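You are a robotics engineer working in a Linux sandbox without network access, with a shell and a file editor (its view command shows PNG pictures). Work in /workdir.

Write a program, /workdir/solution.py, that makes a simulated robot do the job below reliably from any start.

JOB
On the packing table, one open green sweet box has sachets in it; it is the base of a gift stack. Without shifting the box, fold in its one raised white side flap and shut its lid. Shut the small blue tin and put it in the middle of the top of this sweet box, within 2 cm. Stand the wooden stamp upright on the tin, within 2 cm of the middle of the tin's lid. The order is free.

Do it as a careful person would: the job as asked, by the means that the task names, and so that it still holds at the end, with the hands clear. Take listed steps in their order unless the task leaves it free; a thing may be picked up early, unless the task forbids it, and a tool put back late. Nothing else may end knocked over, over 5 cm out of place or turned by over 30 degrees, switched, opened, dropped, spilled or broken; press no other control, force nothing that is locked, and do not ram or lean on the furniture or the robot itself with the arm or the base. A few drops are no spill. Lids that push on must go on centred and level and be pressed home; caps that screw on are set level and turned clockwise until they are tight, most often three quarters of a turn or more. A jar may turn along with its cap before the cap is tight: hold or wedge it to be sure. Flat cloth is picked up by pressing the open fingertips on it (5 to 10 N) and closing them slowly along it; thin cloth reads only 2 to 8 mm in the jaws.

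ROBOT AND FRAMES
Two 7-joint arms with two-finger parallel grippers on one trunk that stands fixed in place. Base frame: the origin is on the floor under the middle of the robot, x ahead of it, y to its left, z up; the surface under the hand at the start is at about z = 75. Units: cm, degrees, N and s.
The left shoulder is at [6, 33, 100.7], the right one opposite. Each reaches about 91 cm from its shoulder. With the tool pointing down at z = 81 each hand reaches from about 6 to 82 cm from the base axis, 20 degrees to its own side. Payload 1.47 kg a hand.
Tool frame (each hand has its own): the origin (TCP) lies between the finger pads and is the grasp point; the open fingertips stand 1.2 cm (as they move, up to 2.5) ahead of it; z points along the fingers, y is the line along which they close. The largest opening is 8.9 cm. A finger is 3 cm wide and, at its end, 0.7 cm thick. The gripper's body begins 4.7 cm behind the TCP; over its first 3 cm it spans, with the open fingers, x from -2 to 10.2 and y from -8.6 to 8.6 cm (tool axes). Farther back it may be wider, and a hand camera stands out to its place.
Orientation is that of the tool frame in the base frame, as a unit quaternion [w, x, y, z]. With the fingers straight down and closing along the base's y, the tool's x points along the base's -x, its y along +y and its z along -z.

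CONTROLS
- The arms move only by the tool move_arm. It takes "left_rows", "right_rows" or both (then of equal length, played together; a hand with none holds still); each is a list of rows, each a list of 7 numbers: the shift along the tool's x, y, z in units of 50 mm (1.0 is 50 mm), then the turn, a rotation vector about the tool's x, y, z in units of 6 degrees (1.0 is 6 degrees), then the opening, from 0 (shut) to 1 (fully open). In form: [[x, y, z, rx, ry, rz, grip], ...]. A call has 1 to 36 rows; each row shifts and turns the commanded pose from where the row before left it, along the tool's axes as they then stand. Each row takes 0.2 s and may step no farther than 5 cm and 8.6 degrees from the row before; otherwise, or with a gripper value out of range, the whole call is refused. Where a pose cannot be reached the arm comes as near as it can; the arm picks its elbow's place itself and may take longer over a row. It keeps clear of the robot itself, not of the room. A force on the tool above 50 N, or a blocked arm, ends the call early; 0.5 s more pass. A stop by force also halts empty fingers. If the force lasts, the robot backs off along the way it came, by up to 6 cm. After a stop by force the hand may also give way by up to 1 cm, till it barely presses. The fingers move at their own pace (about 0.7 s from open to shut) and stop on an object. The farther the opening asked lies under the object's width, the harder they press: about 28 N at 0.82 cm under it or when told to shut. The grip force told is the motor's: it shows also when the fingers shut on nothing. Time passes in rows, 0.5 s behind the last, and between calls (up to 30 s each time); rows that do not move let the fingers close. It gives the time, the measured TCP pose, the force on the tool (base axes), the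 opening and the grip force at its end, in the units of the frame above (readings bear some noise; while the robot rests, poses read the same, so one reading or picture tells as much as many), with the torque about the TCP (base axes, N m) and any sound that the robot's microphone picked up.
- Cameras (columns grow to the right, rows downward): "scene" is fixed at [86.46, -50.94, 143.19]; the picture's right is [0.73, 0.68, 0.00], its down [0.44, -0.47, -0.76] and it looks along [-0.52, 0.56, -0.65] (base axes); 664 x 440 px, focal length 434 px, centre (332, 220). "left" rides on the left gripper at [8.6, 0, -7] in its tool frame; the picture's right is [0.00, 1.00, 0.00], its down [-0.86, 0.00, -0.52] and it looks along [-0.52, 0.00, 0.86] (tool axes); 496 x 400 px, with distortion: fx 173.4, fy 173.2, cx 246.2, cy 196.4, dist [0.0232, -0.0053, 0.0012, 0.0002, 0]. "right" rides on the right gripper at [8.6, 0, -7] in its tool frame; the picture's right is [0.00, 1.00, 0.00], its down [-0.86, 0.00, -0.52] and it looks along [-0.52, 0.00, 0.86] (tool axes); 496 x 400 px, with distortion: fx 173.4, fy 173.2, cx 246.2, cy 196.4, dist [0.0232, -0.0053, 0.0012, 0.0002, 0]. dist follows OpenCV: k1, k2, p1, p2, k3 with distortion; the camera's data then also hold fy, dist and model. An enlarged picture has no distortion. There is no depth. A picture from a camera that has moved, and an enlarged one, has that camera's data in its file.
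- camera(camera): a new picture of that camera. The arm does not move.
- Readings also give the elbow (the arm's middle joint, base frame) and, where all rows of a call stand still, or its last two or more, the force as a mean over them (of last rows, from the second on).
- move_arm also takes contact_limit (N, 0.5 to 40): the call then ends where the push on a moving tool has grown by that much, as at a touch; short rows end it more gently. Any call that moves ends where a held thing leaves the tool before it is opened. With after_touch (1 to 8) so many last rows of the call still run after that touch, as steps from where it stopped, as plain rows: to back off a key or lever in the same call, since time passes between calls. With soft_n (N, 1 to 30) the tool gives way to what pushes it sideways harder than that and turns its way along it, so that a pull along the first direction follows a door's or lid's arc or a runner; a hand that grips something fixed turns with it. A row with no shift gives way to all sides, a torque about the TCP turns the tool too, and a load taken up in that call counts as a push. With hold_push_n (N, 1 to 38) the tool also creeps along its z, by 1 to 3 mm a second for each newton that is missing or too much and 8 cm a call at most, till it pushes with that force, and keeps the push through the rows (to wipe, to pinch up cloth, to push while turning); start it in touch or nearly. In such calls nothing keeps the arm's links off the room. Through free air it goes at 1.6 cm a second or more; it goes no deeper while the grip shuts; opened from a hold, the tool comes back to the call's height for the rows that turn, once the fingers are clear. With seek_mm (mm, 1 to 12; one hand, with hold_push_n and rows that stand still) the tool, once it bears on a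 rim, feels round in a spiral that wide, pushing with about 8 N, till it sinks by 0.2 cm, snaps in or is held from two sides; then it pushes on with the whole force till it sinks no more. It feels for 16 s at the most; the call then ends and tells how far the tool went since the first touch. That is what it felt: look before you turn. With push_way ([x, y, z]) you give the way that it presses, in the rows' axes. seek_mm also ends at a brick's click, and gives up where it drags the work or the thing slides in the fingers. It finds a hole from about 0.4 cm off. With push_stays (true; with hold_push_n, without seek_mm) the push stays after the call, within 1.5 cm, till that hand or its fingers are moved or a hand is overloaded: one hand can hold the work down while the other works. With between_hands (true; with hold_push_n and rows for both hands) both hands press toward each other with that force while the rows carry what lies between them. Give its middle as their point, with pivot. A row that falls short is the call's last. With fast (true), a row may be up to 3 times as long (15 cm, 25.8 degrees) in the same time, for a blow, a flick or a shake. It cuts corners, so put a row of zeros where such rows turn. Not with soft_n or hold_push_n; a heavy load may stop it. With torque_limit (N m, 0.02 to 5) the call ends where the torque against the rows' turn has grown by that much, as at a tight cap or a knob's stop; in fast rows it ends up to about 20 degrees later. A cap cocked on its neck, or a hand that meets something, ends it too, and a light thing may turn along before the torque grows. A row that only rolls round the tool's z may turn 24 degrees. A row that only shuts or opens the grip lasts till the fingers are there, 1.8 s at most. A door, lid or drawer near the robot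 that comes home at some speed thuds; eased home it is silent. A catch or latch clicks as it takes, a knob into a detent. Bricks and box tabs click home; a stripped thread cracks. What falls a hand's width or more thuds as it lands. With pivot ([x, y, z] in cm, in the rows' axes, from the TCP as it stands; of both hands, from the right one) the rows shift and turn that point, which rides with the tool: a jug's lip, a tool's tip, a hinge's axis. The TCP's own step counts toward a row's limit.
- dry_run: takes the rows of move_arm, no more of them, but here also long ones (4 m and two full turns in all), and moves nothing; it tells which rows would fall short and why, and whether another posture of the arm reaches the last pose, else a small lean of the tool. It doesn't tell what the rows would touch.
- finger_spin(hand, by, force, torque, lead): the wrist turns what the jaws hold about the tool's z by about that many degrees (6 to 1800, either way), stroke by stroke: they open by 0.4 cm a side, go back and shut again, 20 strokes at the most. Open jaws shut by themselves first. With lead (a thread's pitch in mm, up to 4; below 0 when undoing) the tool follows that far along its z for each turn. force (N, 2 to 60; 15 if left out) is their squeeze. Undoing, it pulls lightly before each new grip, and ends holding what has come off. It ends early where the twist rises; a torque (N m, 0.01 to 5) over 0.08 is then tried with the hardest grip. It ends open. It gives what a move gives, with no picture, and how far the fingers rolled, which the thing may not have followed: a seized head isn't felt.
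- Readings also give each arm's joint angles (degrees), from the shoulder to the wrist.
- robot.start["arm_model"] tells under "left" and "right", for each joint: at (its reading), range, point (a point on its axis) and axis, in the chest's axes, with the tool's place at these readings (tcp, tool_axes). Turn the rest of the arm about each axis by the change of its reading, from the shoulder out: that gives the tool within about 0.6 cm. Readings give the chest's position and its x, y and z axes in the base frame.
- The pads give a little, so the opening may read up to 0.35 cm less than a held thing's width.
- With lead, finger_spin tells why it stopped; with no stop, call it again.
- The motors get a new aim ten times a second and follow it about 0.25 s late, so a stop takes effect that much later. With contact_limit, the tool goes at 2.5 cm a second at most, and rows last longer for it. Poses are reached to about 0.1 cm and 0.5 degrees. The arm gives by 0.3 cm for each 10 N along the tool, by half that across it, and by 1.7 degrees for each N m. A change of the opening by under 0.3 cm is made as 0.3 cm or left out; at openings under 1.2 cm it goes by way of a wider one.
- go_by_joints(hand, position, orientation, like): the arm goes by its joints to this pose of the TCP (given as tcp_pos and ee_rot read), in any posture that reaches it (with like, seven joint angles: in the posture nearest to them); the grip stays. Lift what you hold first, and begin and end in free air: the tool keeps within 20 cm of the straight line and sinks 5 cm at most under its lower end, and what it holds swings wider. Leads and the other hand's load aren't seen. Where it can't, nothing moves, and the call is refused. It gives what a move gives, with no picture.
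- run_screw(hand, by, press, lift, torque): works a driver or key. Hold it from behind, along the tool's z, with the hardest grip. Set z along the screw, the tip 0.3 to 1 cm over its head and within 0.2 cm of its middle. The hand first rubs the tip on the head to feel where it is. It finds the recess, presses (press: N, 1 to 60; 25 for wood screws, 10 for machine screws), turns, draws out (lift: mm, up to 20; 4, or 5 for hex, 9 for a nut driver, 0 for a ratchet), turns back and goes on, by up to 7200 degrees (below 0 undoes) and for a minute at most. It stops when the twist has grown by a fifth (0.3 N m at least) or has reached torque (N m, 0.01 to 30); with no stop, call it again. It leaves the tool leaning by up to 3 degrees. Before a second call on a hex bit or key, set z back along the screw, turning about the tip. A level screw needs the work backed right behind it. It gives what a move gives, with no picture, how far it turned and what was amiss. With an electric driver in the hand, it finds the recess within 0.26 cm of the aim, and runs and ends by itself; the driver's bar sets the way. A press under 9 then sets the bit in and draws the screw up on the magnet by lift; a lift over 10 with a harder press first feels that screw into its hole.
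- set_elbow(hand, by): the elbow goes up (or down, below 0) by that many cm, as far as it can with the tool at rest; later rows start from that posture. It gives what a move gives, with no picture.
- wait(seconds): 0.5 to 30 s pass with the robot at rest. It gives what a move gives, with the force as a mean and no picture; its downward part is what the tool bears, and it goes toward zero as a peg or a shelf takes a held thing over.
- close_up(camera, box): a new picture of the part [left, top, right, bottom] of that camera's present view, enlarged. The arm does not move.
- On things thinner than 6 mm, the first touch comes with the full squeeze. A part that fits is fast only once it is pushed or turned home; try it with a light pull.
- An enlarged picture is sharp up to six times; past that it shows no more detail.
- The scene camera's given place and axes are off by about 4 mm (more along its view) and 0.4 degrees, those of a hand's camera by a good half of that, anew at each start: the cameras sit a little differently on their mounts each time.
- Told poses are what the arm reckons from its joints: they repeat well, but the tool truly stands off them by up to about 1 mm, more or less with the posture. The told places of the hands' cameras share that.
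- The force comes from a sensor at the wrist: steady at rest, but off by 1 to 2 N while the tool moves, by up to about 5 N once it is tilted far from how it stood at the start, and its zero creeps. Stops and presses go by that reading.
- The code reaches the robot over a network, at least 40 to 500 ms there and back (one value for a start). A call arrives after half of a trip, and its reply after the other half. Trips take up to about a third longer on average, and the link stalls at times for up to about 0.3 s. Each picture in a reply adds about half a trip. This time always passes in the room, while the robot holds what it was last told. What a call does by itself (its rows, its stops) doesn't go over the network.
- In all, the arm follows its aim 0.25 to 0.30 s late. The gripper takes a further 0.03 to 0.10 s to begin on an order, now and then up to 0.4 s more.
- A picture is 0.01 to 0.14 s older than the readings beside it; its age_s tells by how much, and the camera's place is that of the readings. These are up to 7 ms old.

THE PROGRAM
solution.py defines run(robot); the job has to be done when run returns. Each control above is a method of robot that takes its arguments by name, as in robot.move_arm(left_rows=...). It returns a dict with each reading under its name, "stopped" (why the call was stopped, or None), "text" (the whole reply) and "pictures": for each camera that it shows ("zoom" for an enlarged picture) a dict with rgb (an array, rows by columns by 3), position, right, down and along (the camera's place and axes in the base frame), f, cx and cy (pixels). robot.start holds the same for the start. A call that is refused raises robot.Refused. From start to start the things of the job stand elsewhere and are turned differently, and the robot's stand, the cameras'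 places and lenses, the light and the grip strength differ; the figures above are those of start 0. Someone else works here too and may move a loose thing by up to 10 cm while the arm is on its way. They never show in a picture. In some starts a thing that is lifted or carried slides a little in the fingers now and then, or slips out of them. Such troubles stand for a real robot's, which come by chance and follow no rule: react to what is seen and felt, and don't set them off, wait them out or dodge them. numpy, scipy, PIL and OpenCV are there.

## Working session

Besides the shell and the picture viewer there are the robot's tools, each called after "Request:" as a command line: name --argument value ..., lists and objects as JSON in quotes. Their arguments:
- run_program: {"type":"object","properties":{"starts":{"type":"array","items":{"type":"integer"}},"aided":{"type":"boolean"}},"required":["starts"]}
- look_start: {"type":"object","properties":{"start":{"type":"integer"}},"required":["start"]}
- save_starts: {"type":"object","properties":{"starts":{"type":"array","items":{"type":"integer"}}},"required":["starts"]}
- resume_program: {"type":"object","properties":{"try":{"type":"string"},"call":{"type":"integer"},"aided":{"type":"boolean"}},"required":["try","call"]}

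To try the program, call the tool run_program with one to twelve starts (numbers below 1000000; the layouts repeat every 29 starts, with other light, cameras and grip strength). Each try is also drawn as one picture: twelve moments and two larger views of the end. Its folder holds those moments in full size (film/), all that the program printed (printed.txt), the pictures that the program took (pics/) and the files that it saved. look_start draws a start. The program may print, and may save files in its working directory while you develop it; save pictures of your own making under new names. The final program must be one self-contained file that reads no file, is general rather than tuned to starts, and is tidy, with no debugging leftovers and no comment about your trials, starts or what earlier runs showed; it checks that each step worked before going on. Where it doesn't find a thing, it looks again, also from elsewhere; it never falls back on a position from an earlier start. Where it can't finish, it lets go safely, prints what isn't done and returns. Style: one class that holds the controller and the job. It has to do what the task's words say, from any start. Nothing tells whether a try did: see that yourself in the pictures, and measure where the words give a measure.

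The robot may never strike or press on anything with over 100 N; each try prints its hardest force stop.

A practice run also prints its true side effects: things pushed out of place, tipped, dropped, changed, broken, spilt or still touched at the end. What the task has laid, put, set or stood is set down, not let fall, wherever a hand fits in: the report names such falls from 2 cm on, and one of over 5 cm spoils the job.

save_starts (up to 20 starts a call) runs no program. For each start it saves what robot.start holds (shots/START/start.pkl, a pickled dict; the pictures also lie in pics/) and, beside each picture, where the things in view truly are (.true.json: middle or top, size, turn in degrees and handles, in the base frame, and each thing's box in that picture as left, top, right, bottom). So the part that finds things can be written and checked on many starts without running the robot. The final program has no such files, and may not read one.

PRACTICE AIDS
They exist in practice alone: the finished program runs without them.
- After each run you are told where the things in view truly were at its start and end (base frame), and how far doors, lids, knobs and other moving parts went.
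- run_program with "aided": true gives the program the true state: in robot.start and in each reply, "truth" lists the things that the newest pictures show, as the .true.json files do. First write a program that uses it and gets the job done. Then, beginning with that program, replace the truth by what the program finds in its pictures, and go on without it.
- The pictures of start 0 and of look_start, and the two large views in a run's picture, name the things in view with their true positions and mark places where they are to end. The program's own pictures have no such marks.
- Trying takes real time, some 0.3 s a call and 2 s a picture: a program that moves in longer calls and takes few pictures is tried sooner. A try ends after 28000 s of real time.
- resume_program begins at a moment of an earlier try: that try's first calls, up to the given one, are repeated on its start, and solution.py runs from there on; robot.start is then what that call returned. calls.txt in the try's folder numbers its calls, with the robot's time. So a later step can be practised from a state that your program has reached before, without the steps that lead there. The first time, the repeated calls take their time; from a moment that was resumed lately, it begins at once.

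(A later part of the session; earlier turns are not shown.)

Request:
run_program --starts '[1025,1026,1027,1028,1029,1030,1031,1032,1033,1034]'

```text
start 1025: the program ran to its end; ended at 228 s after 114 calls; force stops 0; side effects: none; picture: runs/036_start1025/film.png
truly, at the start (base frame, cm): right packed box right dust flap middle [51.5, 11.7, 82.2], turned to 29.9 degrees (shut 0.0, open 150.0); right packed box lid middle [52.1, 18.5, 86.5], turned to 66.0 degrees (shut 0.0, open 115.0); ink pad lid middle [45.5, -7.9, 79.3], turned to 49.9 degrees (shut 0.0, open 135.0); ink pad middle [46.9, -7.9, 75.7], turned 92.0 degrees; right packed box top top [52.1, 18.5, 86.6], turned -69.0 degrees; rubber stamp middle [79.5, -19.5, 78.9], turned -88.0 degrees; right packed box tuck flap middle [49.3, 17.4, 91.7], turned to 62.1 degrees (shut 10.0, open 80.0); right packed box left dust flap middle [47.2, 22.9, 81.5], turned to -0.0 degrees (shut 0.0, open 150.0); sweet sachet middle [49.3, 17.5, 77.8], turned 22.0 degrees; packed sweet box middle [49.1, 17.3, 78.3], turned -69.0 degrees; sweet sachet middle [49.3, 17.5, 77.2], turned 22.0 degrees; sweet sachet middle [49.3, 17.5, 76.6], turned 22.0 degrees; sweet sachet middle [49.3, 17.5, 76.1], turned 22.0 degrees; sweet sachet middle [60.8, 12.0, 75.3], turned 149.0 degrees; sweet sachet middle [65.7, 23.5, 75.8], turned -49.0 degrees; sweet sachet middle [67.7, 19.3, 76.1], turned -40.0 degrees
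truly, at the end (base frame, cm): right packed box right dust flap middle [51.8, 11.9, 81.5], turned to -0.0 degrees (shut 0.0, open 150.0); right packed box lid middle [49.4, 17.4, 81.6], turned to -0.0 degrees (shut 0.0, open 115.0); ink pad lid middle [49.9, 17.4, 83.2], turned to -0.0 degrees (shut 0.0, open 135.0); ink pad middle [49.7, 17.3, 82.4], turned 112.0 degrees; right packed box top top [49.4, 17.3, 81.7], turned -68.0 degrees; rubber stamp middle [49.3, 17.3, 87.3], turned -84.0 degrees; right packed box left dust flap middle [47.4, 23.0, 81.5], turned to -0.0 degrees (shut 0.0, open 150.0); right packed box tuck flap middle [44.6, 15.5, 80.7], turned to 9.9 degrees (shut 10.0, open 80.0); sweet sachet middle [49.6, 17.6, 77.8], turned 22.0 degrees; packed sweet box middle [49.4, 17.3, 78.3], turned -68.0 degrees; sweet sachet middle [49.6, 17.6, 77.2], turned 22.0 degrees; sweet sachet middle [49.6, 17.6, 76.6], turned 22.0 degrees; sweet sachet middle [49.6, 17.6, 76.1], turned 22.0 degrees; sweet sachet middle [49.6, 18.6, 75.5], turned 22.0 degrees; check scale tare button middle [51.1, -56.3, 76.9], slid to -0.0 (shut 0.0, open 0.2); sweet sachet middle [60.8, 12.0, 75.3], turned 149.0 degrees
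truly, parts that move: right packed box right dust flap turns from 0 (shut) to 150 (open) degrees: 29.9 at the start, -0 to 29.9 on the way, -0 at the end; right packed box lid turns from 0 (shut) to 115 (open) degrees: 66 at the start, -0 to 66 on the way, -0 at the end; ink pad lid turns from 0 (shut) to 135 (open) degrees: 49.9 at the start, -0 to 49.9 on the way, -0 at the end; right packed box tuck flap turns from 10 (shut) to 80 (open) degrees: 62.1 at the start, 0.5 to 72.4 on the way, 9.9 at the end; right packed box left dust flap turns from 0 (shut) to 150 (open) degrees: -0 at the start, -0 to -0 on the way, -0 at the end; tuck flap turns from 0 (shut) to 90 (open) degrees: -0.3 at the start, -0.3 to -0.3 on the way, -0.3 at the end; tuck flap turns from 0 (shut) to 90 (open) degrees: -0.3 at the start, -0.3 to -0.3 on the way, -0.3 at the end; tuck flap turns from 0 (shut) to 90 (open) degrees: -0 at the start, -0 to -0 on the way, -0 at the end
Trouble: the load slipped out of the right hand
The gift stack is built.

start 1026: the program ran to its end; ended at 185 s after 95 calls; force stops 0; side effects: none; picture: runs/036_start1026/film.png
truly, at the start (base frame, cm): right packed box right dust flap middle [59.1, 10.8, 82.2], turned to 29.9 degrees (shut 0.0, open 150.0); right packed box lid middle [60.1, 17.5, 86.5], turned to 66.0 degrees (shut 0.0, open 115.0); ink pad lid middle [51.9, -7.7, 79.3], turned to 49.9 degrees (shut 0.0, open 135.0); ink pad middle [53.3, -7.7, 75.7], turned 88.0 degrees; right packed box top top [60.1, 17.5, 86.6], turned -73.0 degrees; rubber stamp middle [73.6, -17.2, 78.9], turned -92.0 degrees; right packed box tuck flap middle [57.2, 16.6, 91.7], turned to 62.1 degrees (shut 10.0, open 80.0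); right packed box left dust flap middle [55.5, 22.3, 81.5], turned to -0.0 degrees (shut 0.0, open 150.0); sweet sachet middle [57.3, 16.8, 77.8], turned 18.0 degrees; packed sweet box middle [57.0, 16.6, 78.3], turned -73.0 degrees; sweet sachet middle [57.3, 16.8, 77.2], turned 18.0 degrees; sweet sachet middle [57.3, 16.8, 76.6], turned 18.0 degrees; sweet sachet middle [57.3, 16.8, 76.1], turned 18.0 degrees; sweet sachet middle [68.4, 10.5, 75.3], turned 146.0 degrees
truly, at the end (base frame, cm): right packed box right dust flap middle [59.1, 10.9, 81.5], turned to -0.0 degrees (shut 0.0, open 150.0); right packed box lid middle [57.0, 16.5, 81.6], turned to -0.0 degrees (shut 0.0, open 115.0); ink pad lid middle [57.2, 16.2, 83.2], turned to -0.0 degrees (shut 0.0, open 135.0); ink pad middle [57.0, 16.2, 82.4], turned 109.0 degrees; right packed box top top [57.0, 16.5, 81.7], turned -72.0 degrees; rubber stamp middle [57.5, 15.7, 87.3], turned -89.0 degrees; right packed box left dust flap middle [55.4, 22.2, 81.5], turned to -0.0 degrees (shut 0.0, open 150.0)
truly, parts that move: right packed box right dust flap turns from 0 (shut) to 150 (open) degrees: 29.9 at the start, -0 to 29.9 on the way, -0 at the end; right packed box lid turns from 0 (shut) to 115 (open) degrees: 66 at the start, -0 to 66 on the way, -0 at the end; ink pad lid turns from 0 (shut) to 135 (open) degrees: 49.9 at the start, -0 to 49.9 on the way, -0 at the end; right packed box tuck flap turns from 10 (shut) to 80 (open) degrees: 62.1 at the start, -1.2 to 74.4 on the way, 9.9 at the end; right packed box left dust flap turns from 0 (shut) to 150 (open) degrees: -0 at the start, -0 to -0 on the way, -0 at the end; check scale tare button slides from 0 (shut) to 2 (open) mm: -0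 at the start, -0 to -0 on the way, -0 at the end
The gift stack is built.

start 1027: the program ran to its end; ended at 181 s after 95 calls; force stops 0; side effects: none; picture: runs/036_start1027/film.png
truly, at the start (base frame, cm): right packed box right dust flap middle [53.1, 7.3, 82.2], turned to 29.9 degrees (shut 0.0, open 150.0); right packed box lid middle [54.1, 14.0, 86.5], turned to 66.0 degrees (shut 0.0, open 115.0); ink pad lid middle [45.9, -11.5, 79.3], turned to 49.9 degrees (shut 0.0, open 135.0); ink pad middle [47.3, -11.6, 75.7], turned 88.0 degrees; right packed box top top [54.1, 14.0, 86.6], turned -73.0 degrees; rubber stamp middle [59.9, -2.3, 78.9], turned -92.0 degrees; right packed box tuck flap middle [51.2, 13.1, 91.7], turned to 62.1 degrees (shut 10.0, open 80.0); right packed box left dust flap middle [49.5, 18.8, 81.5], turned to -0.0 degrees (shut 0.0, open 150.0); sweet sachet middle [51.3, 13.2, 77.8], turned 18.0 degrees; packed sweet box middle [51.0, 13.0, 78.3], turned -73.0 degrees; sweet sachet middle [51.3, 13.2, 77.2], turned 18.0 degrees; sweet sachet middle [51.3, 13.2, 76.6], turned 18.0 degrees; sweet sachet middle [51.3, 13.2, 76.1], turned 18.0 degrees; sweet sachet middle [62.4, 7.0, 75.3], turned 146.0 degrees
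truly, at the end (base frame, cm): right packed box right dust flap middle [53.1, 7.5, 81.5], turned to -0.0 degrees (shut 0.0, open 150.0); right packed box lid middle [51.1, 13.1, 81.6], turned to -0.0 degrees (shut 0.0, open 115.0); ink pad lid middle [51.3, 13.1, 83.2], turned to -0.0 degrees (shut 0.0, open 135.0); ink pad middle [51.2, 13.1, 82.4], turned 108.0 degrees; right packed box top top [51.0, 13.1, 81.7], turned -72.0 degrees; rubber stamp middle [50.9, 13.1, 87.3], turned -87.0 degrees; right packed box left dust flap middle [49.5, 18.8, 81.5], turned to -0.0 degrees (shut 0.0, open 150.0); right packed box tuck flap middle [46.1, 11.5, 80.7], turned to 9.9 degrees (shut 10.0, open 80.0); sweet sachet middle [51.3, 13.3, 77.8], turned 18.0 degrees; packed sweet box middle [51.0, 13.1, 78.3], turned -72.0 degrees; sweet sachet middle [51.3, 13.3, 77.2], turned 18.0 degrees; sweet sachet middle [51.3, 13.3, 76.6], turned 18.0 degrees; sweet sachet middle [51.3, 13.3, 76.1], turned 18.0 degrees; sweet sachet middle [51.3, 14.3, 75.5], turned 18.0 degrees; check scale tare button middle [48.2, -60.6, 76.9], slid to -0.0 (shut 0.0, open 0.2); check scale middle [56.7, -54.8, 75.9], turned -88.0 degrees
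truly, parts that move: right packed box right dust flap turns from 0 (shut) to 150 (open) degrees: 29.9 at the start, -0 to 29.9 on the way, -0 at the end; right packed box lid turns from 0 (shut) to 115 (open) degrees: 66 at the start, -0 to 66 on the way, -0 at the end; ink pad lid turns from 0 (shut) to 135 (open) degrees: 49.9 at the start, -0 to 49.9 on the way, -0 at the end; right packed box tuck flap turns from 10 (shut) to 80 (open) degrees: 62.1 at the start, -0.3 to 72.9 on the way, 9.9 at the end; right packed box left dust flap turns from 0 (shut) to 150 (open) degrees: -0 at the start, -0 to -0 on the way, -0 at the end; tuck flap turns from 0 (shut) to 90 (open) degrees: -0 at the start, -0 to -0 on the way, -0 at the end; tuck flap turns from 0 (shut) to 90 (open) degrees: -0.3 at the start, -0.3 to -0.3 on the way, -0.3 at the end; tuck flap turns from 0 (shut) to 90 (open) degrees: -0.3 at the start, -0.3 to -0.3 on the way, -0.3 at the end
The gift stack is built.

start 1028: the program ran to its end; ended at 208 s after 97 calls; force stops 0; side effects: none; picture: runs/036_start1028/film.png
truly, at the start (base frame, cm): right packed box right dust flap middle [60.5, 8.0, 82.2], turned to 29.9 degrees (shut 0.0, open 150.0); right packed box lid middle [61.9, 14.6, 86.5], turned to 66.0 degrees (shut 0.0, open 115.0); ink pad lid middle [51.0, -11.5, 79.3], turned to 49.9 degrees (shut 0.0, open 135.0); ink pad middle [52.3, -11.7, 75.7], turned 84.0 degrees; right packed box top top [61.9, 14.6, 86.6], turned -76.0 degrees; rubber stamp middle [66.1, -13.4, 78.9], turned -96.0 degrees; right packed box tuck flap middle [59.0, 13.9, 91.7], turned to 62.1 degrees (shut 10.0, open 80.0); right packed box left dust flap middle [57.6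, 19.7, 81.5], turned to -0.0 degrees (shut 0.0, open 150.0); sweet sachet middle [59.1, 14.0, 77.8], turned 14.0 degrees; packed sweet box middle [58.8, 13.8, 78.3], turned -76.0 degrees; sweet sachet middle [59.1, 14.0, 77.2], turned 14.0 degrees
truly, at the end (base frame, cm): right packed box right dust flap middle [60.6, 8.2, 81.5], turned to -0.0 degrees (shut 0.0, open 150.0); right packed box lid middle [58.9, 13.9, 81.6], turned to -0.0 degrees (shut 0.0, open 115.0); ink pad lid middle [59.4, 13.8, 83.2], turned to -0.0 degrees (shut 0.0, open 135.0); ink pad middle [59.3, 13.8, 82.4], turned 105.0 degrees; right packed box top top [58.9, 13.9, 81.7], turned -76.0 degrees; rubber stamp middle [59.0, 14.2, 87.3], turned -91.0 degrees; right packed box tuck flap middle [53.9, 12.7, 80.7], turned to 9.9 degrees (shut 10.0, open 80.0)
truly, parts that move: right packed box right dust flap turns from 0 (shut) to 150 (open) degrees: 29.9 at the start, -0 to 29.9 on the way, -0 at the end; right packed box lid turns from 0 (shut) to 115 (open) degrees: 66 at the start, -0 to 66 on the way, -0 at the end; ink pad lid turns from 0 (shut) to 135 (open) degrees: 49.9 at the start, -0 to 49.9 on the way, -0 at the end; right packed box tuck flap turns from 10 (shut) to 80 (open) degrees: 62.1 at the start, 3.6 to 75.5 on the way, 9.9 at the end; right packed box left dust flap turns from 0 (shut) to 150 (open) degrees: -0 at the start, -0 to -0 on the way, -0 at the end; check scale tare button slides from 0 (shut) to 2 (open) mm: -0 at the start, -0 to -0 on the way, -0 at the end
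The gift stack is built.

start 1029: the program ran to its end; ended at 215 s after 97 calls; force stops 0; side effects: none; picture: runs/036_start1029/film.png
truly, at the start (base frame, cm): right packed box right dust flap middle [51.8, 13.3, 82.2], turned to 29.9 degrees (shut 0.0, open 150.0); right packed box lid middle [52.2, 20.1, 86.5], turned to 66.0 degrees (shut 0.0, open 115.0); ink pad lid middle [46.3, -5.7, 79.3], turned to 49.9 degrees (shut 0.0, open 135.0); ink pad middle [47.7, -5.6, 75.7], turned 93.0 degrees; right packed box top top [52.2, 20.1, 86.6], turned -68.0 degrees; rubber stamp middle [73.3, 0.6, 78.9], turned -87.0 degrees; right packed box tuck flap middle [49.4, 18.9, 91.7], turned to 62.1 degrees (shut 10.0, open 80.0); right packed box left dust flap middle [47.2, 24.4, 81.5], turned to -0.0 degrees (shut 0.0, open 150.0); sweet sachet middle [49.5, 19.1, 77.8], turned 23.0 degrees; packed sweet box middle [49.2, 18.8, 78.3], turned -68.0 degrees; sweet sachet middle [49.5, 19.1, 77.2], turned 23.0 degrees; sweet sachet middle [49.5, 19.1, 76.6], turned 23.0 degrees; sweet sachet middle [49.5, 19.1, 76.1], turned 23.0 degrees; sweet sachet middle [61.1, 13.8, 75.3], turned 151.0 degrees; sweet sachet middle [65.7, 25.5, 75.8], turned -48.0 degrees; sweet sachet middle [66.7, 34.5, 77.1], turned -64.0 degrees
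truly, at the end (base frame, cm): right packed box right dust flap middle [51.9, 13.5, 81.5], turned to -0.0 degrees (shut 0.0, open 150.0); right packed box lid middle [49.4, 18.9, 81.6], turned to -0.0 degrees (shut 0.0, open 115.0); ink pad lid middle [49.9, 19.1, 83.2], turned to -0.0 degrees (shut 0.0, open 135.0); ink pad middle [49.7, 19.0, 82.4], turned 113.0 degrees; right packed box top top [49.4, 18.9, 81.7], turned -67.0 degrees; rubber stamp middle [49.3, 18.9, 87.3], turned -81.0 degrees; right packed box left dust flap middle [47.3, 24.5, 81.5], turned to -0.0 degrees (shut 0.0, open 150.0); right packed box tuck flap middle [44.6, 16.9, 80.7], turned to 9.9 degrees (shut 10.0, open 80.0); tuck flap middle [48.4, 71.3, 75.0], turned to -0.3 degrees (shut 0.0, open 90.0); tuck flap middle [48.5, 71.6, 75.1], turned to -0.3 degrees (shut 0.0, open 90.0); tuck flap middle [43.2, 76.2, 75.7], turned to -0.0 degrees (shut 0.0, open 90.0); tuck flap middle [44.7, 76.1, 75.3], turned to 0.0 degrees (shut 0.0, open 90.0); sweet sachet middle [49.6, 19.1, 77.8], turned 23.0 degrees; sweet sachet middle [49.6, 19.1, 77.2], turned 23.0 degrees; packed sweet box middle [49.4, 18.9, 78.3], turned -67.0 degrees
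truly, parts that move: right packed box right dust flap turns from 0 (shut) to 150 (open) degrees: 29.9 at the start, -0 to 29.9 on the way, -0 at the end; right packed box lid turns from 0 (shut) to 115 (open) degrees: 66 at the start, -0 to 66 on the way, -0 at the end; ink pad lid turns from 0 (shut) to 135 (open) degrees: 49.9 at the start, -0 to 49.9 on the way, -0 at the end; right packed box tuck flap turns from 10 (shut) to 80 (open) degrees: 62.1 at the start, 2.6 to 72.8 on the way, 9.9 at the end; right packed box left dust flap turns from 0 (shut) to 150 (open) degrees: -0 at the start, -0 to -0 on the way, -0 at the end; tuck flap turns from 0 (shut) to 90 (open) degrees: -0.3 at the start, -0.3 to -0.3 on the way, -0.3 at the end; tuck flap turns from 0 (shut) to 90 (open) degrees: -0.3 at the start, -0.3 to -0.3 on the way, -0.3 at the end; tuck flap turns from 0 (shut) to 90 (open) degrees: -0 at the start, -0 to -0 on the way, -0 at the end
The gift stack is built.

start 1030: the program ran to its end; ended at 189 s after 98 calls; force stops 0; side effects: none; picture: runs/036_start1030/film.png
truly, at the start (base frame, cm): right packed box right dust flap middle [55.9, 10.3, 82.2], turned to 29.9 degrees (shut 0.0, open 150.0); right packed box lid middle [56.1, 17.0, 86.5], turned to 66.0 degrees (shut 0.0, open 115.0); ink pad lid middle [50.4, -9.5, 79.3], turned to 49.9 degrees (shut 0.0, open 135.0); ink pad middle [51.8, -9.4, 75.7], turned 94.0 degrees; right packed box top top [56.1, 17.0, 86.6], turned -66.0 degrees; rubber stamp middle [82.5, -7.3, 78.9], turned -86.0 degrees; right packed box tuck flap middle [53.3, 15.8, 91.7], turned to 62.1 degrees (shut 10.0, open 80.0); right packed box left dust flap middle [51.0, 21.3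, 81.5], turned to -0.0 degrees (shut 0.0, open 150.0); sweet sachet middle [53.4, 16.0, 77.8], turned 24.0 degrees; packed sweet box middle [53.1, 15.7, 78.3], turned -66.0 degrees; sweet sachet middle [53.4, 16.0, 77.2], turned 24.0 degrees; sweet sachet middle [53.4, 16.0, 76.6], turned 24.0 degrees; sweet sachet middle [53.4, 16.0, 76.1], turned 24.0 degrees; sweet sachet middle [65.1, 11.0, 75.3], turned 152.0 degrees; sweet sachet middle [69.4, 22.7, 75.8], turned -46.0 degrees; sweet sachet middle [71.6, 18.6, 76.1], turned -37.0 degrees
truly, at the end (base frame, cm): right packed box right dust flap middle [55.7, 10.3, 81.5], turned to -0.0 degrees (shut 0.0, open 150.0); right packed box lid middle [53.0, 15.7, 81.6], turned to -0.0 degrees (shut 0.0, open 115.0); ink pad lid middle [53.0, 15.7, 83.2], turned to -0.0 degrees (shut 0.0, open 135.0); ink pad middle [52.9, 15.7, 82.4], turned 115.0 degrees; right packed box top top [53.0, 15.6, 81.7], turned -65.0 degrees; rubber stamp middle [53.0, 15.8, 87.3], turned -80.0 degrees; right packed box left dust flap middle [50.7, 21.1, 81.5], turned to -0.0 degrees (shut 0.0, open 150.0); tuck flap middle [51.0, 68.1, 75.0], turned to -0.3 degrees (shut 0.0, open 90.0); tuck flap middle [51.1, 68.5, 75.1], turned to -0.3 degrees (shut 0.0, open 90.0); tuck flap middle [45.7, 72.9, 75.7], turned to -0.0 degrees (shut 0.0, open 90.0); tuck flap middle [47.2, 72.9, 75.3], turned to 0.0 degrees (shut 0.0, open 90.0); upper dust flap middle [39.8, 76.1, 75.3], turned to 0.3 degrees (shut 0.0, open 90.0); tuck flap middle [47.6, 73.7, 75.5], turned to 0.0 degrees (shut 0.0, open 90.0); right packed box tuck flap middle [48.3, 13.5, 80.7], turned to 9.9 degrees (shut 10.0, open 80.0)
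truly, parts that move: right packed box right dust flap turns from 0 (shut) to 150 (open) degrees: 29.9 at the start, -0 to 29.9 on the way, -0 at the end; right packed box lid turns from 0 (shut) to 115 (open) degrees: 66 at the start, -0 to 66 on the way, -0 at the end; ink pad lid turns from 0 (shut) to 135 (open) degrees: 49.9 at the start, -0 to 49.9 on the way, -0 at the end; right packed box tuck flap turns from 10 (shut) to 80 (open) degrees: 62.1 at the start, -1.9 to 75.8 on the way, 9.9 at the end; right packed box left dust flap turns from 0 (shut) to 150 (open) degrees: -0 at the start, -0 to -0 on the way, -0 at the end; tuck flap turns from 0 (shut) to 90 (open) degrees: -0.3 at the start, -0.3 to -0.3 on the way, -0.3 at the end; tuck flap turns from 0 (shut) to 90 (open) degrees: -0.3 at the start, -0.3 to -0.3 on the way, -0.3 at the end; tuck flap turns from 0 (shut) to 90 (open) degrees: -0 at the start, -0 to -0 on the way, -0 at the end
The gift stack is built.

start 1031: the program ran to its end; ended at 237 s after 129 calls; force stops 0; side effects: none; picture: runs/036_start1031/film.png
truly, at the start (base frame, cm): right packed box right dust flap middle [45.1, 8.8, 82.2], turned to 29.9 degrees (shut 0.0, open 150.0); right packed box lid middle [46.0, 15.5, 86.5], turned to 66.0 degrees (shut 0.0, open 115.0); ink pad lid middle [38.1, -14.3, 79.3], turned to 49.9 degrees (shut 0.0, open 135.0); ink pad middle [39.5, -14.3, 75.7], turned 89.0 degrees; right packed box top top [46.0, 15.6, 86.6], turned -72.0 degrees; rubber stamp middle [72.7, -7.0, 78.9], turned -91.0 degrees; right packed box tuck flap middle [43.2, 14.6, 91.7], turned to 62.1 degrees (shut 10.0, open 80.0); right packed box left dust flap middle [41.4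, 20.3, 81.5], turned to -0.0 degrees (shut 0.0, open 150.0); sweet sachet middle [43.2, 14.8, 77.8], turned 19.0 degrees; packed sweet box middle [43.0, 14.5, 78.3], turned -72.0 degrees; sweet sachet middle [43.2, 14.8, 77.2], turned 19.0 degrees; sweet sachet middle [43.2, 14.8, 76.6], turned 19.0 degrees; sweet sachet middle [54.4, 8.7, 75.3], turned 146.0 degrees; sweet sachet middle [59.9, 19.9, 75.8], turned -52.0 degrees; sweet sachet middle [61.6, 15.6, 76.1], turned -42.0 degrees; sweet sachet middle [64.2, 19.7, 76.8], turned -96.0 degrees
truly, at the end (base frame, cm): right packed box right dust flap middle [44.7, 8.8, 81.5], turned to -0.0 degrees (shut 0.0, open 150.0); right packed box lid middle [42.6, 14.4, 81.6], turned to -0.0 degrees (shut 0.0, open 115.0); ink pad lid middle [42.3, 14.3, 83.2], turned to -0.0 degrees (shut 0.0, open 135.0); ink pad middle [42.2, 14.3, 82.4], turned 108.0 degrees; right packed box top top [42.6, 14.4, 81.7], turned -71.0 degrees; rubber stamp middle [42.2, 13.7, 87.3], turned -143.0 degrees; right packed box left dust flap middle [40.9, 20.1, 81.5], turned to -0.0 degrees (shut 0.0, open 150.0); tuck flap middle [46.0, 66.9, 75.0], turned to -0.3 degrees (shut 0.0, open 90.0); tuck flap middle [46.1, 67.3, 75.1], turned to -0.3 degrees (shut 0.0, open 90.0); tuck flap middle [41.2, 72.2, 75.7], turned to -0.0 degrees (shut 0.0, open 90.0); tuck flap middle [42.7, 72.0, 75.3], turned to 0.0 degrees (shut 0.0, open 90.0); tuck flap middle [43.2, 72.7, 75.5], turned to 0.0 degrees (shut 0.0, open 90.0); right packed box tuck flap middle [37.7, 12.7, 80.7], turned to 9.9 degrees (shut 10.0, open 80.0); lid panel middle [46.5, 72.4, 75.2], turned to 0.8 degrees (shut 0.0, open 90.0); upper dust flap middle [35.3, 75.4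, 75.1], turned to 0.0 degrees (shut 0.0, open 90.0); upper dust flap middle [35.6, 75.9, 75.3], turned to 0.3 degrees (shut 0.0, open 90.0)
truly, parts that move: right packed box right dust flap turns from 0 (shut) to 150 (open) degrees: 29.9 at the start, -0 to 29.9 on the way, -0 at the end; right packed box lid turns from 0 (shut) to 115 (open) degrees: 66 at the start, -0 to 66 on the way, -0 at the end; ink pad lid turns from 0 (shut) to 135 (open) degrees: 49.9 at the start, -0 to 49.9 on the way, -0 at the end; right packed box tuck flap turns from 10 (shut) to 80 (open) degrees: 62.1 at the start, -0.3 to 71.2 on the way, 9.9 at the end; right packed box left dust flap turns from 0 (shut) to 150 (open) degrees: -0 at the start, -0 to -0 on the way, -0 at the end; tuck flap turns from 0 (shut) to 90 (open) degrees: -0.3 at the start, -0.3 to -0.3 on the way, -0.3 at the end; tuck flap turns from 0 (shut) to 90 (open) degrees: -0.3 at the start, -0.3 to -0.3 on the way, -0.3 at the end; tuck flap turns from 0 (shut) to 90 (open) degrees: -0 at the start, -0 to -0 on the way, -0 at the end
Trouble: the fingers met something on their way to the tin
Trouble: the load slipped out of the right hand
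The gift stack is built.

start 1032: the program ran to its end; ended at 210 s after 98 calls; force stops 0; side effects: none; picture: runs/036_start1032/film.png
truly, at the start (base frame, cm): right packed box right dust flap middle [55.6, 12.2, 82.2], turned to 29.9 degrees (shut 0.0, open 150.0); right packed box lid middle [55.8, 19.0, 86.5], turned to 66.0 degrees (shut 0.0, open 115.0); ink pad lid middle [50.8, -10.7, 79.3], turned to 49.9 degrees (shut 0.0, open 135.0); ink pad middle [52.2, -10.6, 75.7], turned 94.0 degrees; right packed box top top [55.9, 19.0, 86.6], turned -66.0 degrees; rubber stamp middle [88.1, -9.0, 78.9], turned -86.0 degrees; right packed box tuck flap middle [53.1, 17.8, 91.7], turned to 62.1 degrees (shut 10.0, open 80.0); right packed box left dust flap middle [50.8, 23.2, 81.5], turned to -0.0 degrees (shut 0.0, open 150.0); sweet sachet middle [53.1, 17.9, 77.8], turned 24.0 degrees; packed sweet box middle [52.9, 17.7, 78.3], turned -66.0 degrees; sweet sachet middle [53.1, 17.9, 77.2], turned 24.0 degrees; sweet sachet middle [53.1, 17.9, 76.6], turned 24.0 degrees
truly, at the end (base frame, cm): right packed box right dust flap middle [55.7, 12.5, 81.5], turned to -0.0 degrees (shut 0.0, open 150.0); right packed box lid middle [53.1, 17.8, 81.6], turned to -0.0 degrees (shut 0.0, open 115.0); ink pad lid middle [53.6, 17.5, 83.2], turned to -0.0 degrees (shut 0.0, open 135.0); ink pad middle [53.5, 17.4, 82.4], turned 115.0 degrees; right packed box top top [53.1, 17.8, 81.7], turned -66.0 degrees; rubber stamp middle [54.0, 17.3, 87.3], turned -81.0 degrees; right packed box left dust flap middle [50.9, 23.3, 81.5], turned to -0.0 degrees (shut 0.0, open 150.0); tuck flap middle [50.9, 70.1, 75.0], turned to -0.3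 degrees (shut 0.0, open 90.0); tuck flap middle [50.9, 70.5, 75.1], turned to -0.3 degrees (shut 0.0, open 90.0); tuck flap middle [45.5, 74.9, 75.7], turned to -0.0 degrees (shut 0.0, open 90.0); tuck flap middle [47.0, 74.9, 75.3], turned to 0.0 degrees (shut 0.0, open 90.0); tuck flap middle [47.5, 75.6, 75.5], turned to 0.0 degrees (shut 0.0, open 90.0); upper dust flap middle [39.6, 78.1, 75.3], turned to 0.3 degrees (shut 0.0, open 90.0); right packed box tuck flap middle [48.4, 15.7, 80.7], turned to 9.9 degrees (shut 10.0, open 80.0)
truly, parts that move: right packed box right dust flap turns from 0 (shut) to 150 (open) degrees: 29.9 at the start, -0 to 29.9 on the way, -0 at the end; right packed box lid turns from 0 (shut) to 115 (open) degrees: 66 at the start, -0 to 66 on the way, -0 at the end; ink pad lid turns from 0 (shut) to 135 (open) degrees: 49.9 at the start, -0 to 49.9 on the way, -0 at the end; right packed box tuck flap turns from 10 (shut) to 80 (open) degrees: 62.1 at the start, 0.5 to 72.9 on the way, 9.9 at the end; right packed box left dust flap turns from 0 (shut) to 150 (open) degrees: -0 at the start, -0 to -0 on the way, -0 at the end; tuck flap turns from 0 (shut) to 90 (open) degrees: -0.3 at the start, -0.3 to -0.3 on the way, -0.3 at the end; tuck flap turns from 0 (shut) to 90 (open) degrees: -0.3 at the start, -0.3 to -0.3 on the way, -0.3 at the end; tuck flap turns from 0 (shut) to 90 (open) degrees: -0 at the start, -0 to -0 on the way, -0 at the end
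The gift stack is built.

start 1033: the program ran to its end; ended at 233 s after 97 calls; force stops 0; side effects: none; picture: runs/036_start1033/film.png
truly, at the start (base frame, cm): right packed box right dust flap middle [49.1, 12.7, 82.2], turned to 29.9 degrees (shut 0.0, open 150.0); right packed box lid middle [50.0, 19.4, 86.5], turned to 66.0 degrees (shut 0.0, open 115.0); ink pad lid middle [42.5, -9.5, 79.3], turned to 49.9 degrees (shut 0.0, open 135.0); ink pad middle [43.9, -9.5, 75.7], turned 89.0 degrees; right packed box top top [50.0, 19.4, 86.6], turned -72.0 degrees; rubber stamp middle [74.4, -17.0, 78.9], turned -91.0 degrees; right packed box tuck flap middle [47.2, 18.5, 91.7], turned to 62.1 degrees (shut 10.0, open 80.0); right packed box left dust flap middle [45.4, 24.2, 81.5], turned to -0.0 degrees (shut 0.0, open 150.0); sweet sachet middle [47.2, 18.6, 77.8], turned 19.0 degrees; packed sweet box middle [47.0, 18.4, 78.3], turned -72.0 degrees; sweet sachet middle [47.2, 18.6, 77.2], turned 19.0 degrees; sweet sachet middle [47.2, 18.6, 76.6], turned 19.0 degrees; sweet sachet middle [47.2, 18.6, 76.1], turned 19.0 degrees; sweet sachet middle [58.4, 12.6, 75.3], turned 147.0 degrees; sweet sachet middle [63.8, 23.8, 75.8], turned -52.0 degrees; sweet sachet middle [65.5, 32.7, 77.1], turned -68.0 degrees
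truly, at the end (base frame, cm): right packed box right dust flap middle [49.0, 12.8, 81.5], turned to -0.0 degrees (shut 0.0, open 150.0); right packed box lid middle [46.8, 18.3, 81.6], turned to -0.0 degrees (shut 0.0, open 115.0); ink pad lid middle [46.8, 18.4, 83.2], turned to -0.0 degrees (shut 0.0, open 135.0); ink pad middle [46.7, 18.3, 82.4], turned 110.0 degrees; right packed box top top [46.8, 18.3, 81.7], turned -71.0 degrees; rubber stamp middle [46.6, 18.3, 87.3], turned -86.0 degrees; right packed box left dust flap middle [45.1, 24.0, 81.5], turned to -0.0 degrees (shut 0.0, open 150.0); right packed box tuck flap middle [41.9, 16.6, 80.7], turned to 9.9 degrees (shut 10.0, open 80.0); tuck flap middle [50.0, 70.8, 75.0], turned to -0.3 degrees (shut 0.0, open 90.0); tuck flap middle [50.0, 71.1, 75.1], turned to -0.3 degrees (shut 0.0, open 90.0); tuck flap middle [45.1, 76.1, 75.7], turned to -0.0 degrees (shut 0.0, open 90.0); sweet sachet middle [47.0, 18.5, 77.8], turned 20.0 degrees; sweet sachet middle [47.0, 18.5, 77.2], turned 20.0 degrees; packed sweet box middle [46.8, 18.3, 78.3], turned -71.0 degrees; tuck flap middle [46.6, 75.9, 75.3], turned to 0.0 degrees (shut 0.0, open 90.0); sweet sachet middle [47.0, 18.5, 76.6], turned 20.0 degrees
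truly, parts that move: right packed box right dust flap turns from 0 (shut) to 150 (open) degrees: 29.9 at the start, -0 to 29.9 on the way, -0 at the end; right packed box lid turns from 0 (shut) to 115 (open) degrees: 66 at the start, -0 to 66 on the way, -0 at the end; ink pad lid turns from 0 (shut) to 135 (open) degrees: 49.9 at the start, -0 to 49.9 on the way, -0 at the end; right packed box tuck flap turns from 10 (shut) to 80 (open) degrees: 62.1 at the start, -2 to 72.1 on the way, 9.9 at the end; right packed box left dust flap turns from 0 (shut) to 150 (open) degrees: -0 at the start, -0 to -0 on the way, -0 at the end; tuck flap turns from 0 (shut) to 90 (open) degrees: -0.3 at the start, -0.3 to -0.3 on the way, -0.3 at the end; tuck flap turns from 0 (shut) to 90 (open) degrees: -0.3 at the start, -0.3 to -0.3 on the way, -0.3 at the end; tuck flap turns from 0 (shut) to 90 (open) degrees: -0 at the start, -0 to -0 on the way, -0 at the end
The gift stack is built.

start 1034: the program ran to its end; ended at 207 s after 97 calls; force stops 0; side effects: none; picture: runs/036_start1034/film.png
truly, at the start (base frame, cm): right packed box right dust flap middle [50.6, 17.0, 82.2], turned to 29.9 degrees (shut 0.0, open 150.0); right packed box lid middle [51.0, 23.8, 86.5], turned to 66.0 degrees (shut 0.0, open 115.0); ink pad lid middle [45.1, -2.7, 79.3], turned to 49.9 degrees (shut 0.0, open 135.0); ink pad middle [46.4, -2.7, 75.7], turned 93.0 degrees; right packed box top top [51.1, 23.8, 86.6], turned -68.0 degrees; rubber stamp middle [59.5, -19.0, 78.9], turned -87.0 degrees; right packed box tuck flap middle [48.3, 22.7, 91.7], turned to 62.1 degrees (shut 10.0, open 80.0); right packed box left dust flap middle [46.1, 28.2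, 81.5], turned to -0.0 degrees (shut 0.0, open 150.0); sweet sachet middle [48.3, 22.8, 77.8], turned 23.0 degrees; packed sweet box middle [48.1, 22.6, 78.3], turned -68.0 degrees; sweet sachet middle [48.3, 22.8, 77.2], turned 23.0 degrees; sweet sachet middle [48.3, 22.8, 76.6], turned 23.0 degrees; sweet sachet middle [48.3, 22.8, 76.1], turned 23.0 degrees; sweet sachet middle [59.9, 17.5, 75.3], turned 150.0 degrees; sweet sachet middle [64.5, 29.1, 75.8], turned -48.0 degrees; sweet sachet middle [66.6, 24.9, 76.1], turned -38.0 degrees
truly, at the end (base frame, cm): right packed box right dust flap middle [50.6, 17.2, 81.5], turned to -0.0 degrees (shut 0.0, open 150.0); right packed box lid middle [48.1, 22.6, 81.6], turned to -0.0 degrees (shut 0.0, open 115.0); ink pad lid middle [48.4, 22.5, 83.2], turned to -0.0 degrees (shut 0.0, open 135.0); ink pad middle [48.3, 22.5, 82.4], turned 113.0 degrees; right packed box top top [48.1, 22.6, 81.7], turned -68.0 degrees; rubber stamp middle [48.7, 22.2, 87.3], turned -81.0 degrees; right packed box left dust flap middle [46.0, 28.2, 81.5], turned to -0.0 degrees (shut 0.0, open 150.0); right packed box tuck flap middle [43.3, 20.6, 80.7], turned to 9.9 degrees (shut 10.0, open 80.0); sweet sachet middle [48.3, 22.8, 77.8], turned 23.0 degrees; sweet sachet middle [48.3, 22.8, 77.2], turned 23.0 degrees; packed sweet box middle [48.1, 22.6, 78.3], turned -68.0 degrees; sweet sachet middle [48.3, 22.8, 76.6], turned 23.0 degrees; sweet sachet middle [48.3, 23.8, 75.5], turned 23.0 degrees; sweet sachet middle [48.3, 22.8, 76.1], turned 23.0 degrees; check scale middle [59.4, -44.5, 75.9], turned -83.0 degrees; tuck flap middle [47.4, 75.0, 75.0], turned to -0.3 degrees (shut 0.0, open 90.0)
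truly, parts that move: right packed box right dust flap turns from 0 (shut) to 150 (open) degrees: 29.9 at the start, -0 to 29.9 on the way, -0 at the end; right packed box lid turns from 0 (shut) to 115 (open) degrees: 66 at the start, -0 to 66 on the way, -0 at the end; ink pad lid turns from 0 (shut) to 135 (open) degrees: 49.9 at the start, -0 to 49.9 on the way, -0 at the end; right packed box tuck flap turns from 10 (shut) to 80 (open) degrees: 62.1 at the start, 1.6 to 71.3 on the way, 9.9 at the end; right packed box left dust flap turns from 0 (shut) to 150 (open) degrees: -0 at the start, -0 to -0 on the way, -0 at the end; tuck flap turns from 0 (shut) to 90 (open) degrees: -0.3 at the start, -0.3 to -0.3 on the way, -0.3 at the end; check scale tare button slides from 0 (shut) to 2 (open) mm: -0 at the start, -0 to -0 on the way, -0 at the end
The gift stack is built.
```

View /workdir/runs/036_start1031/film.png

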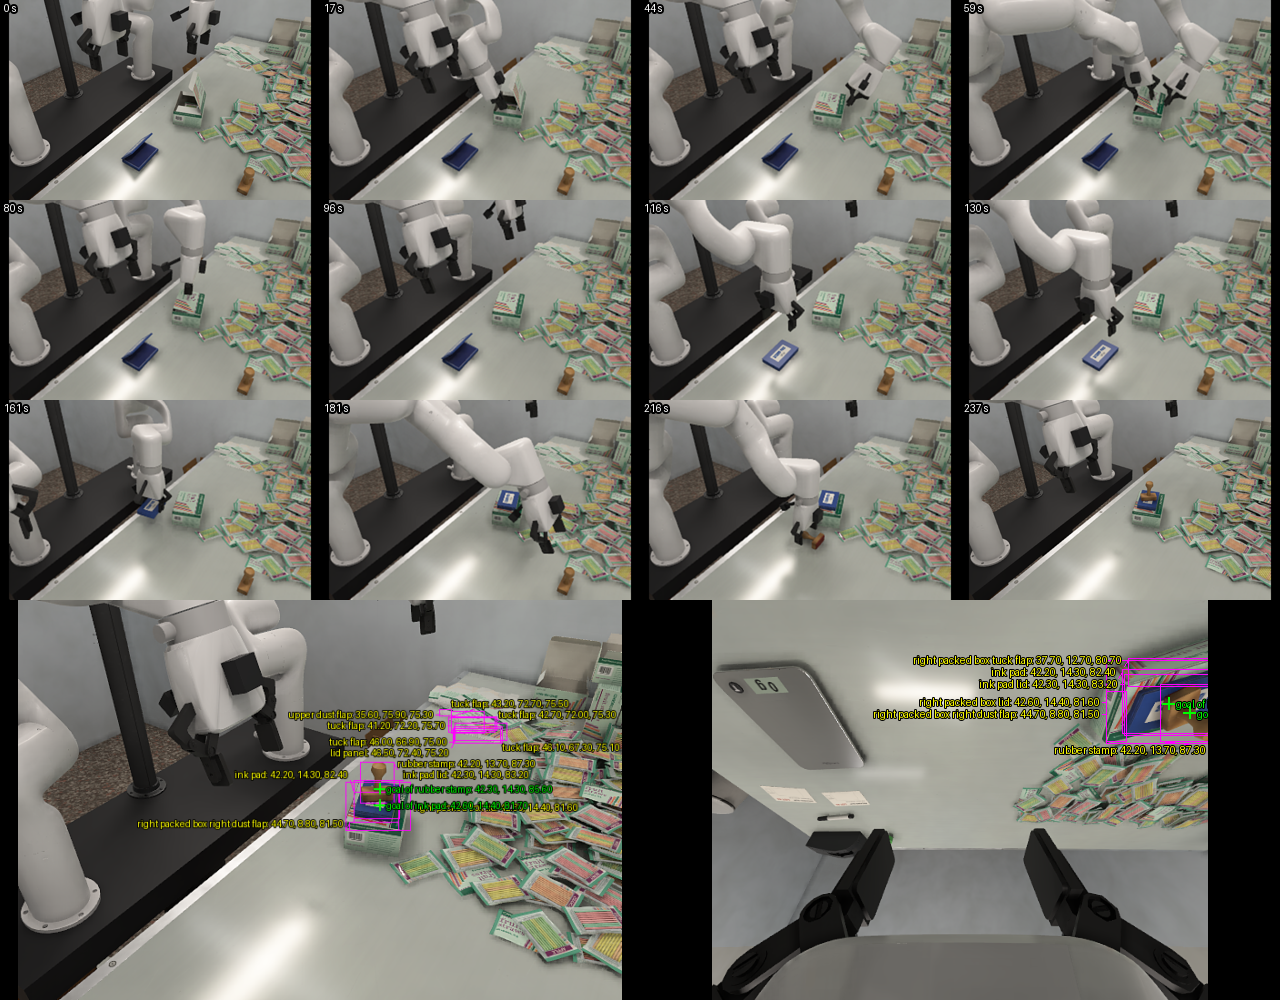

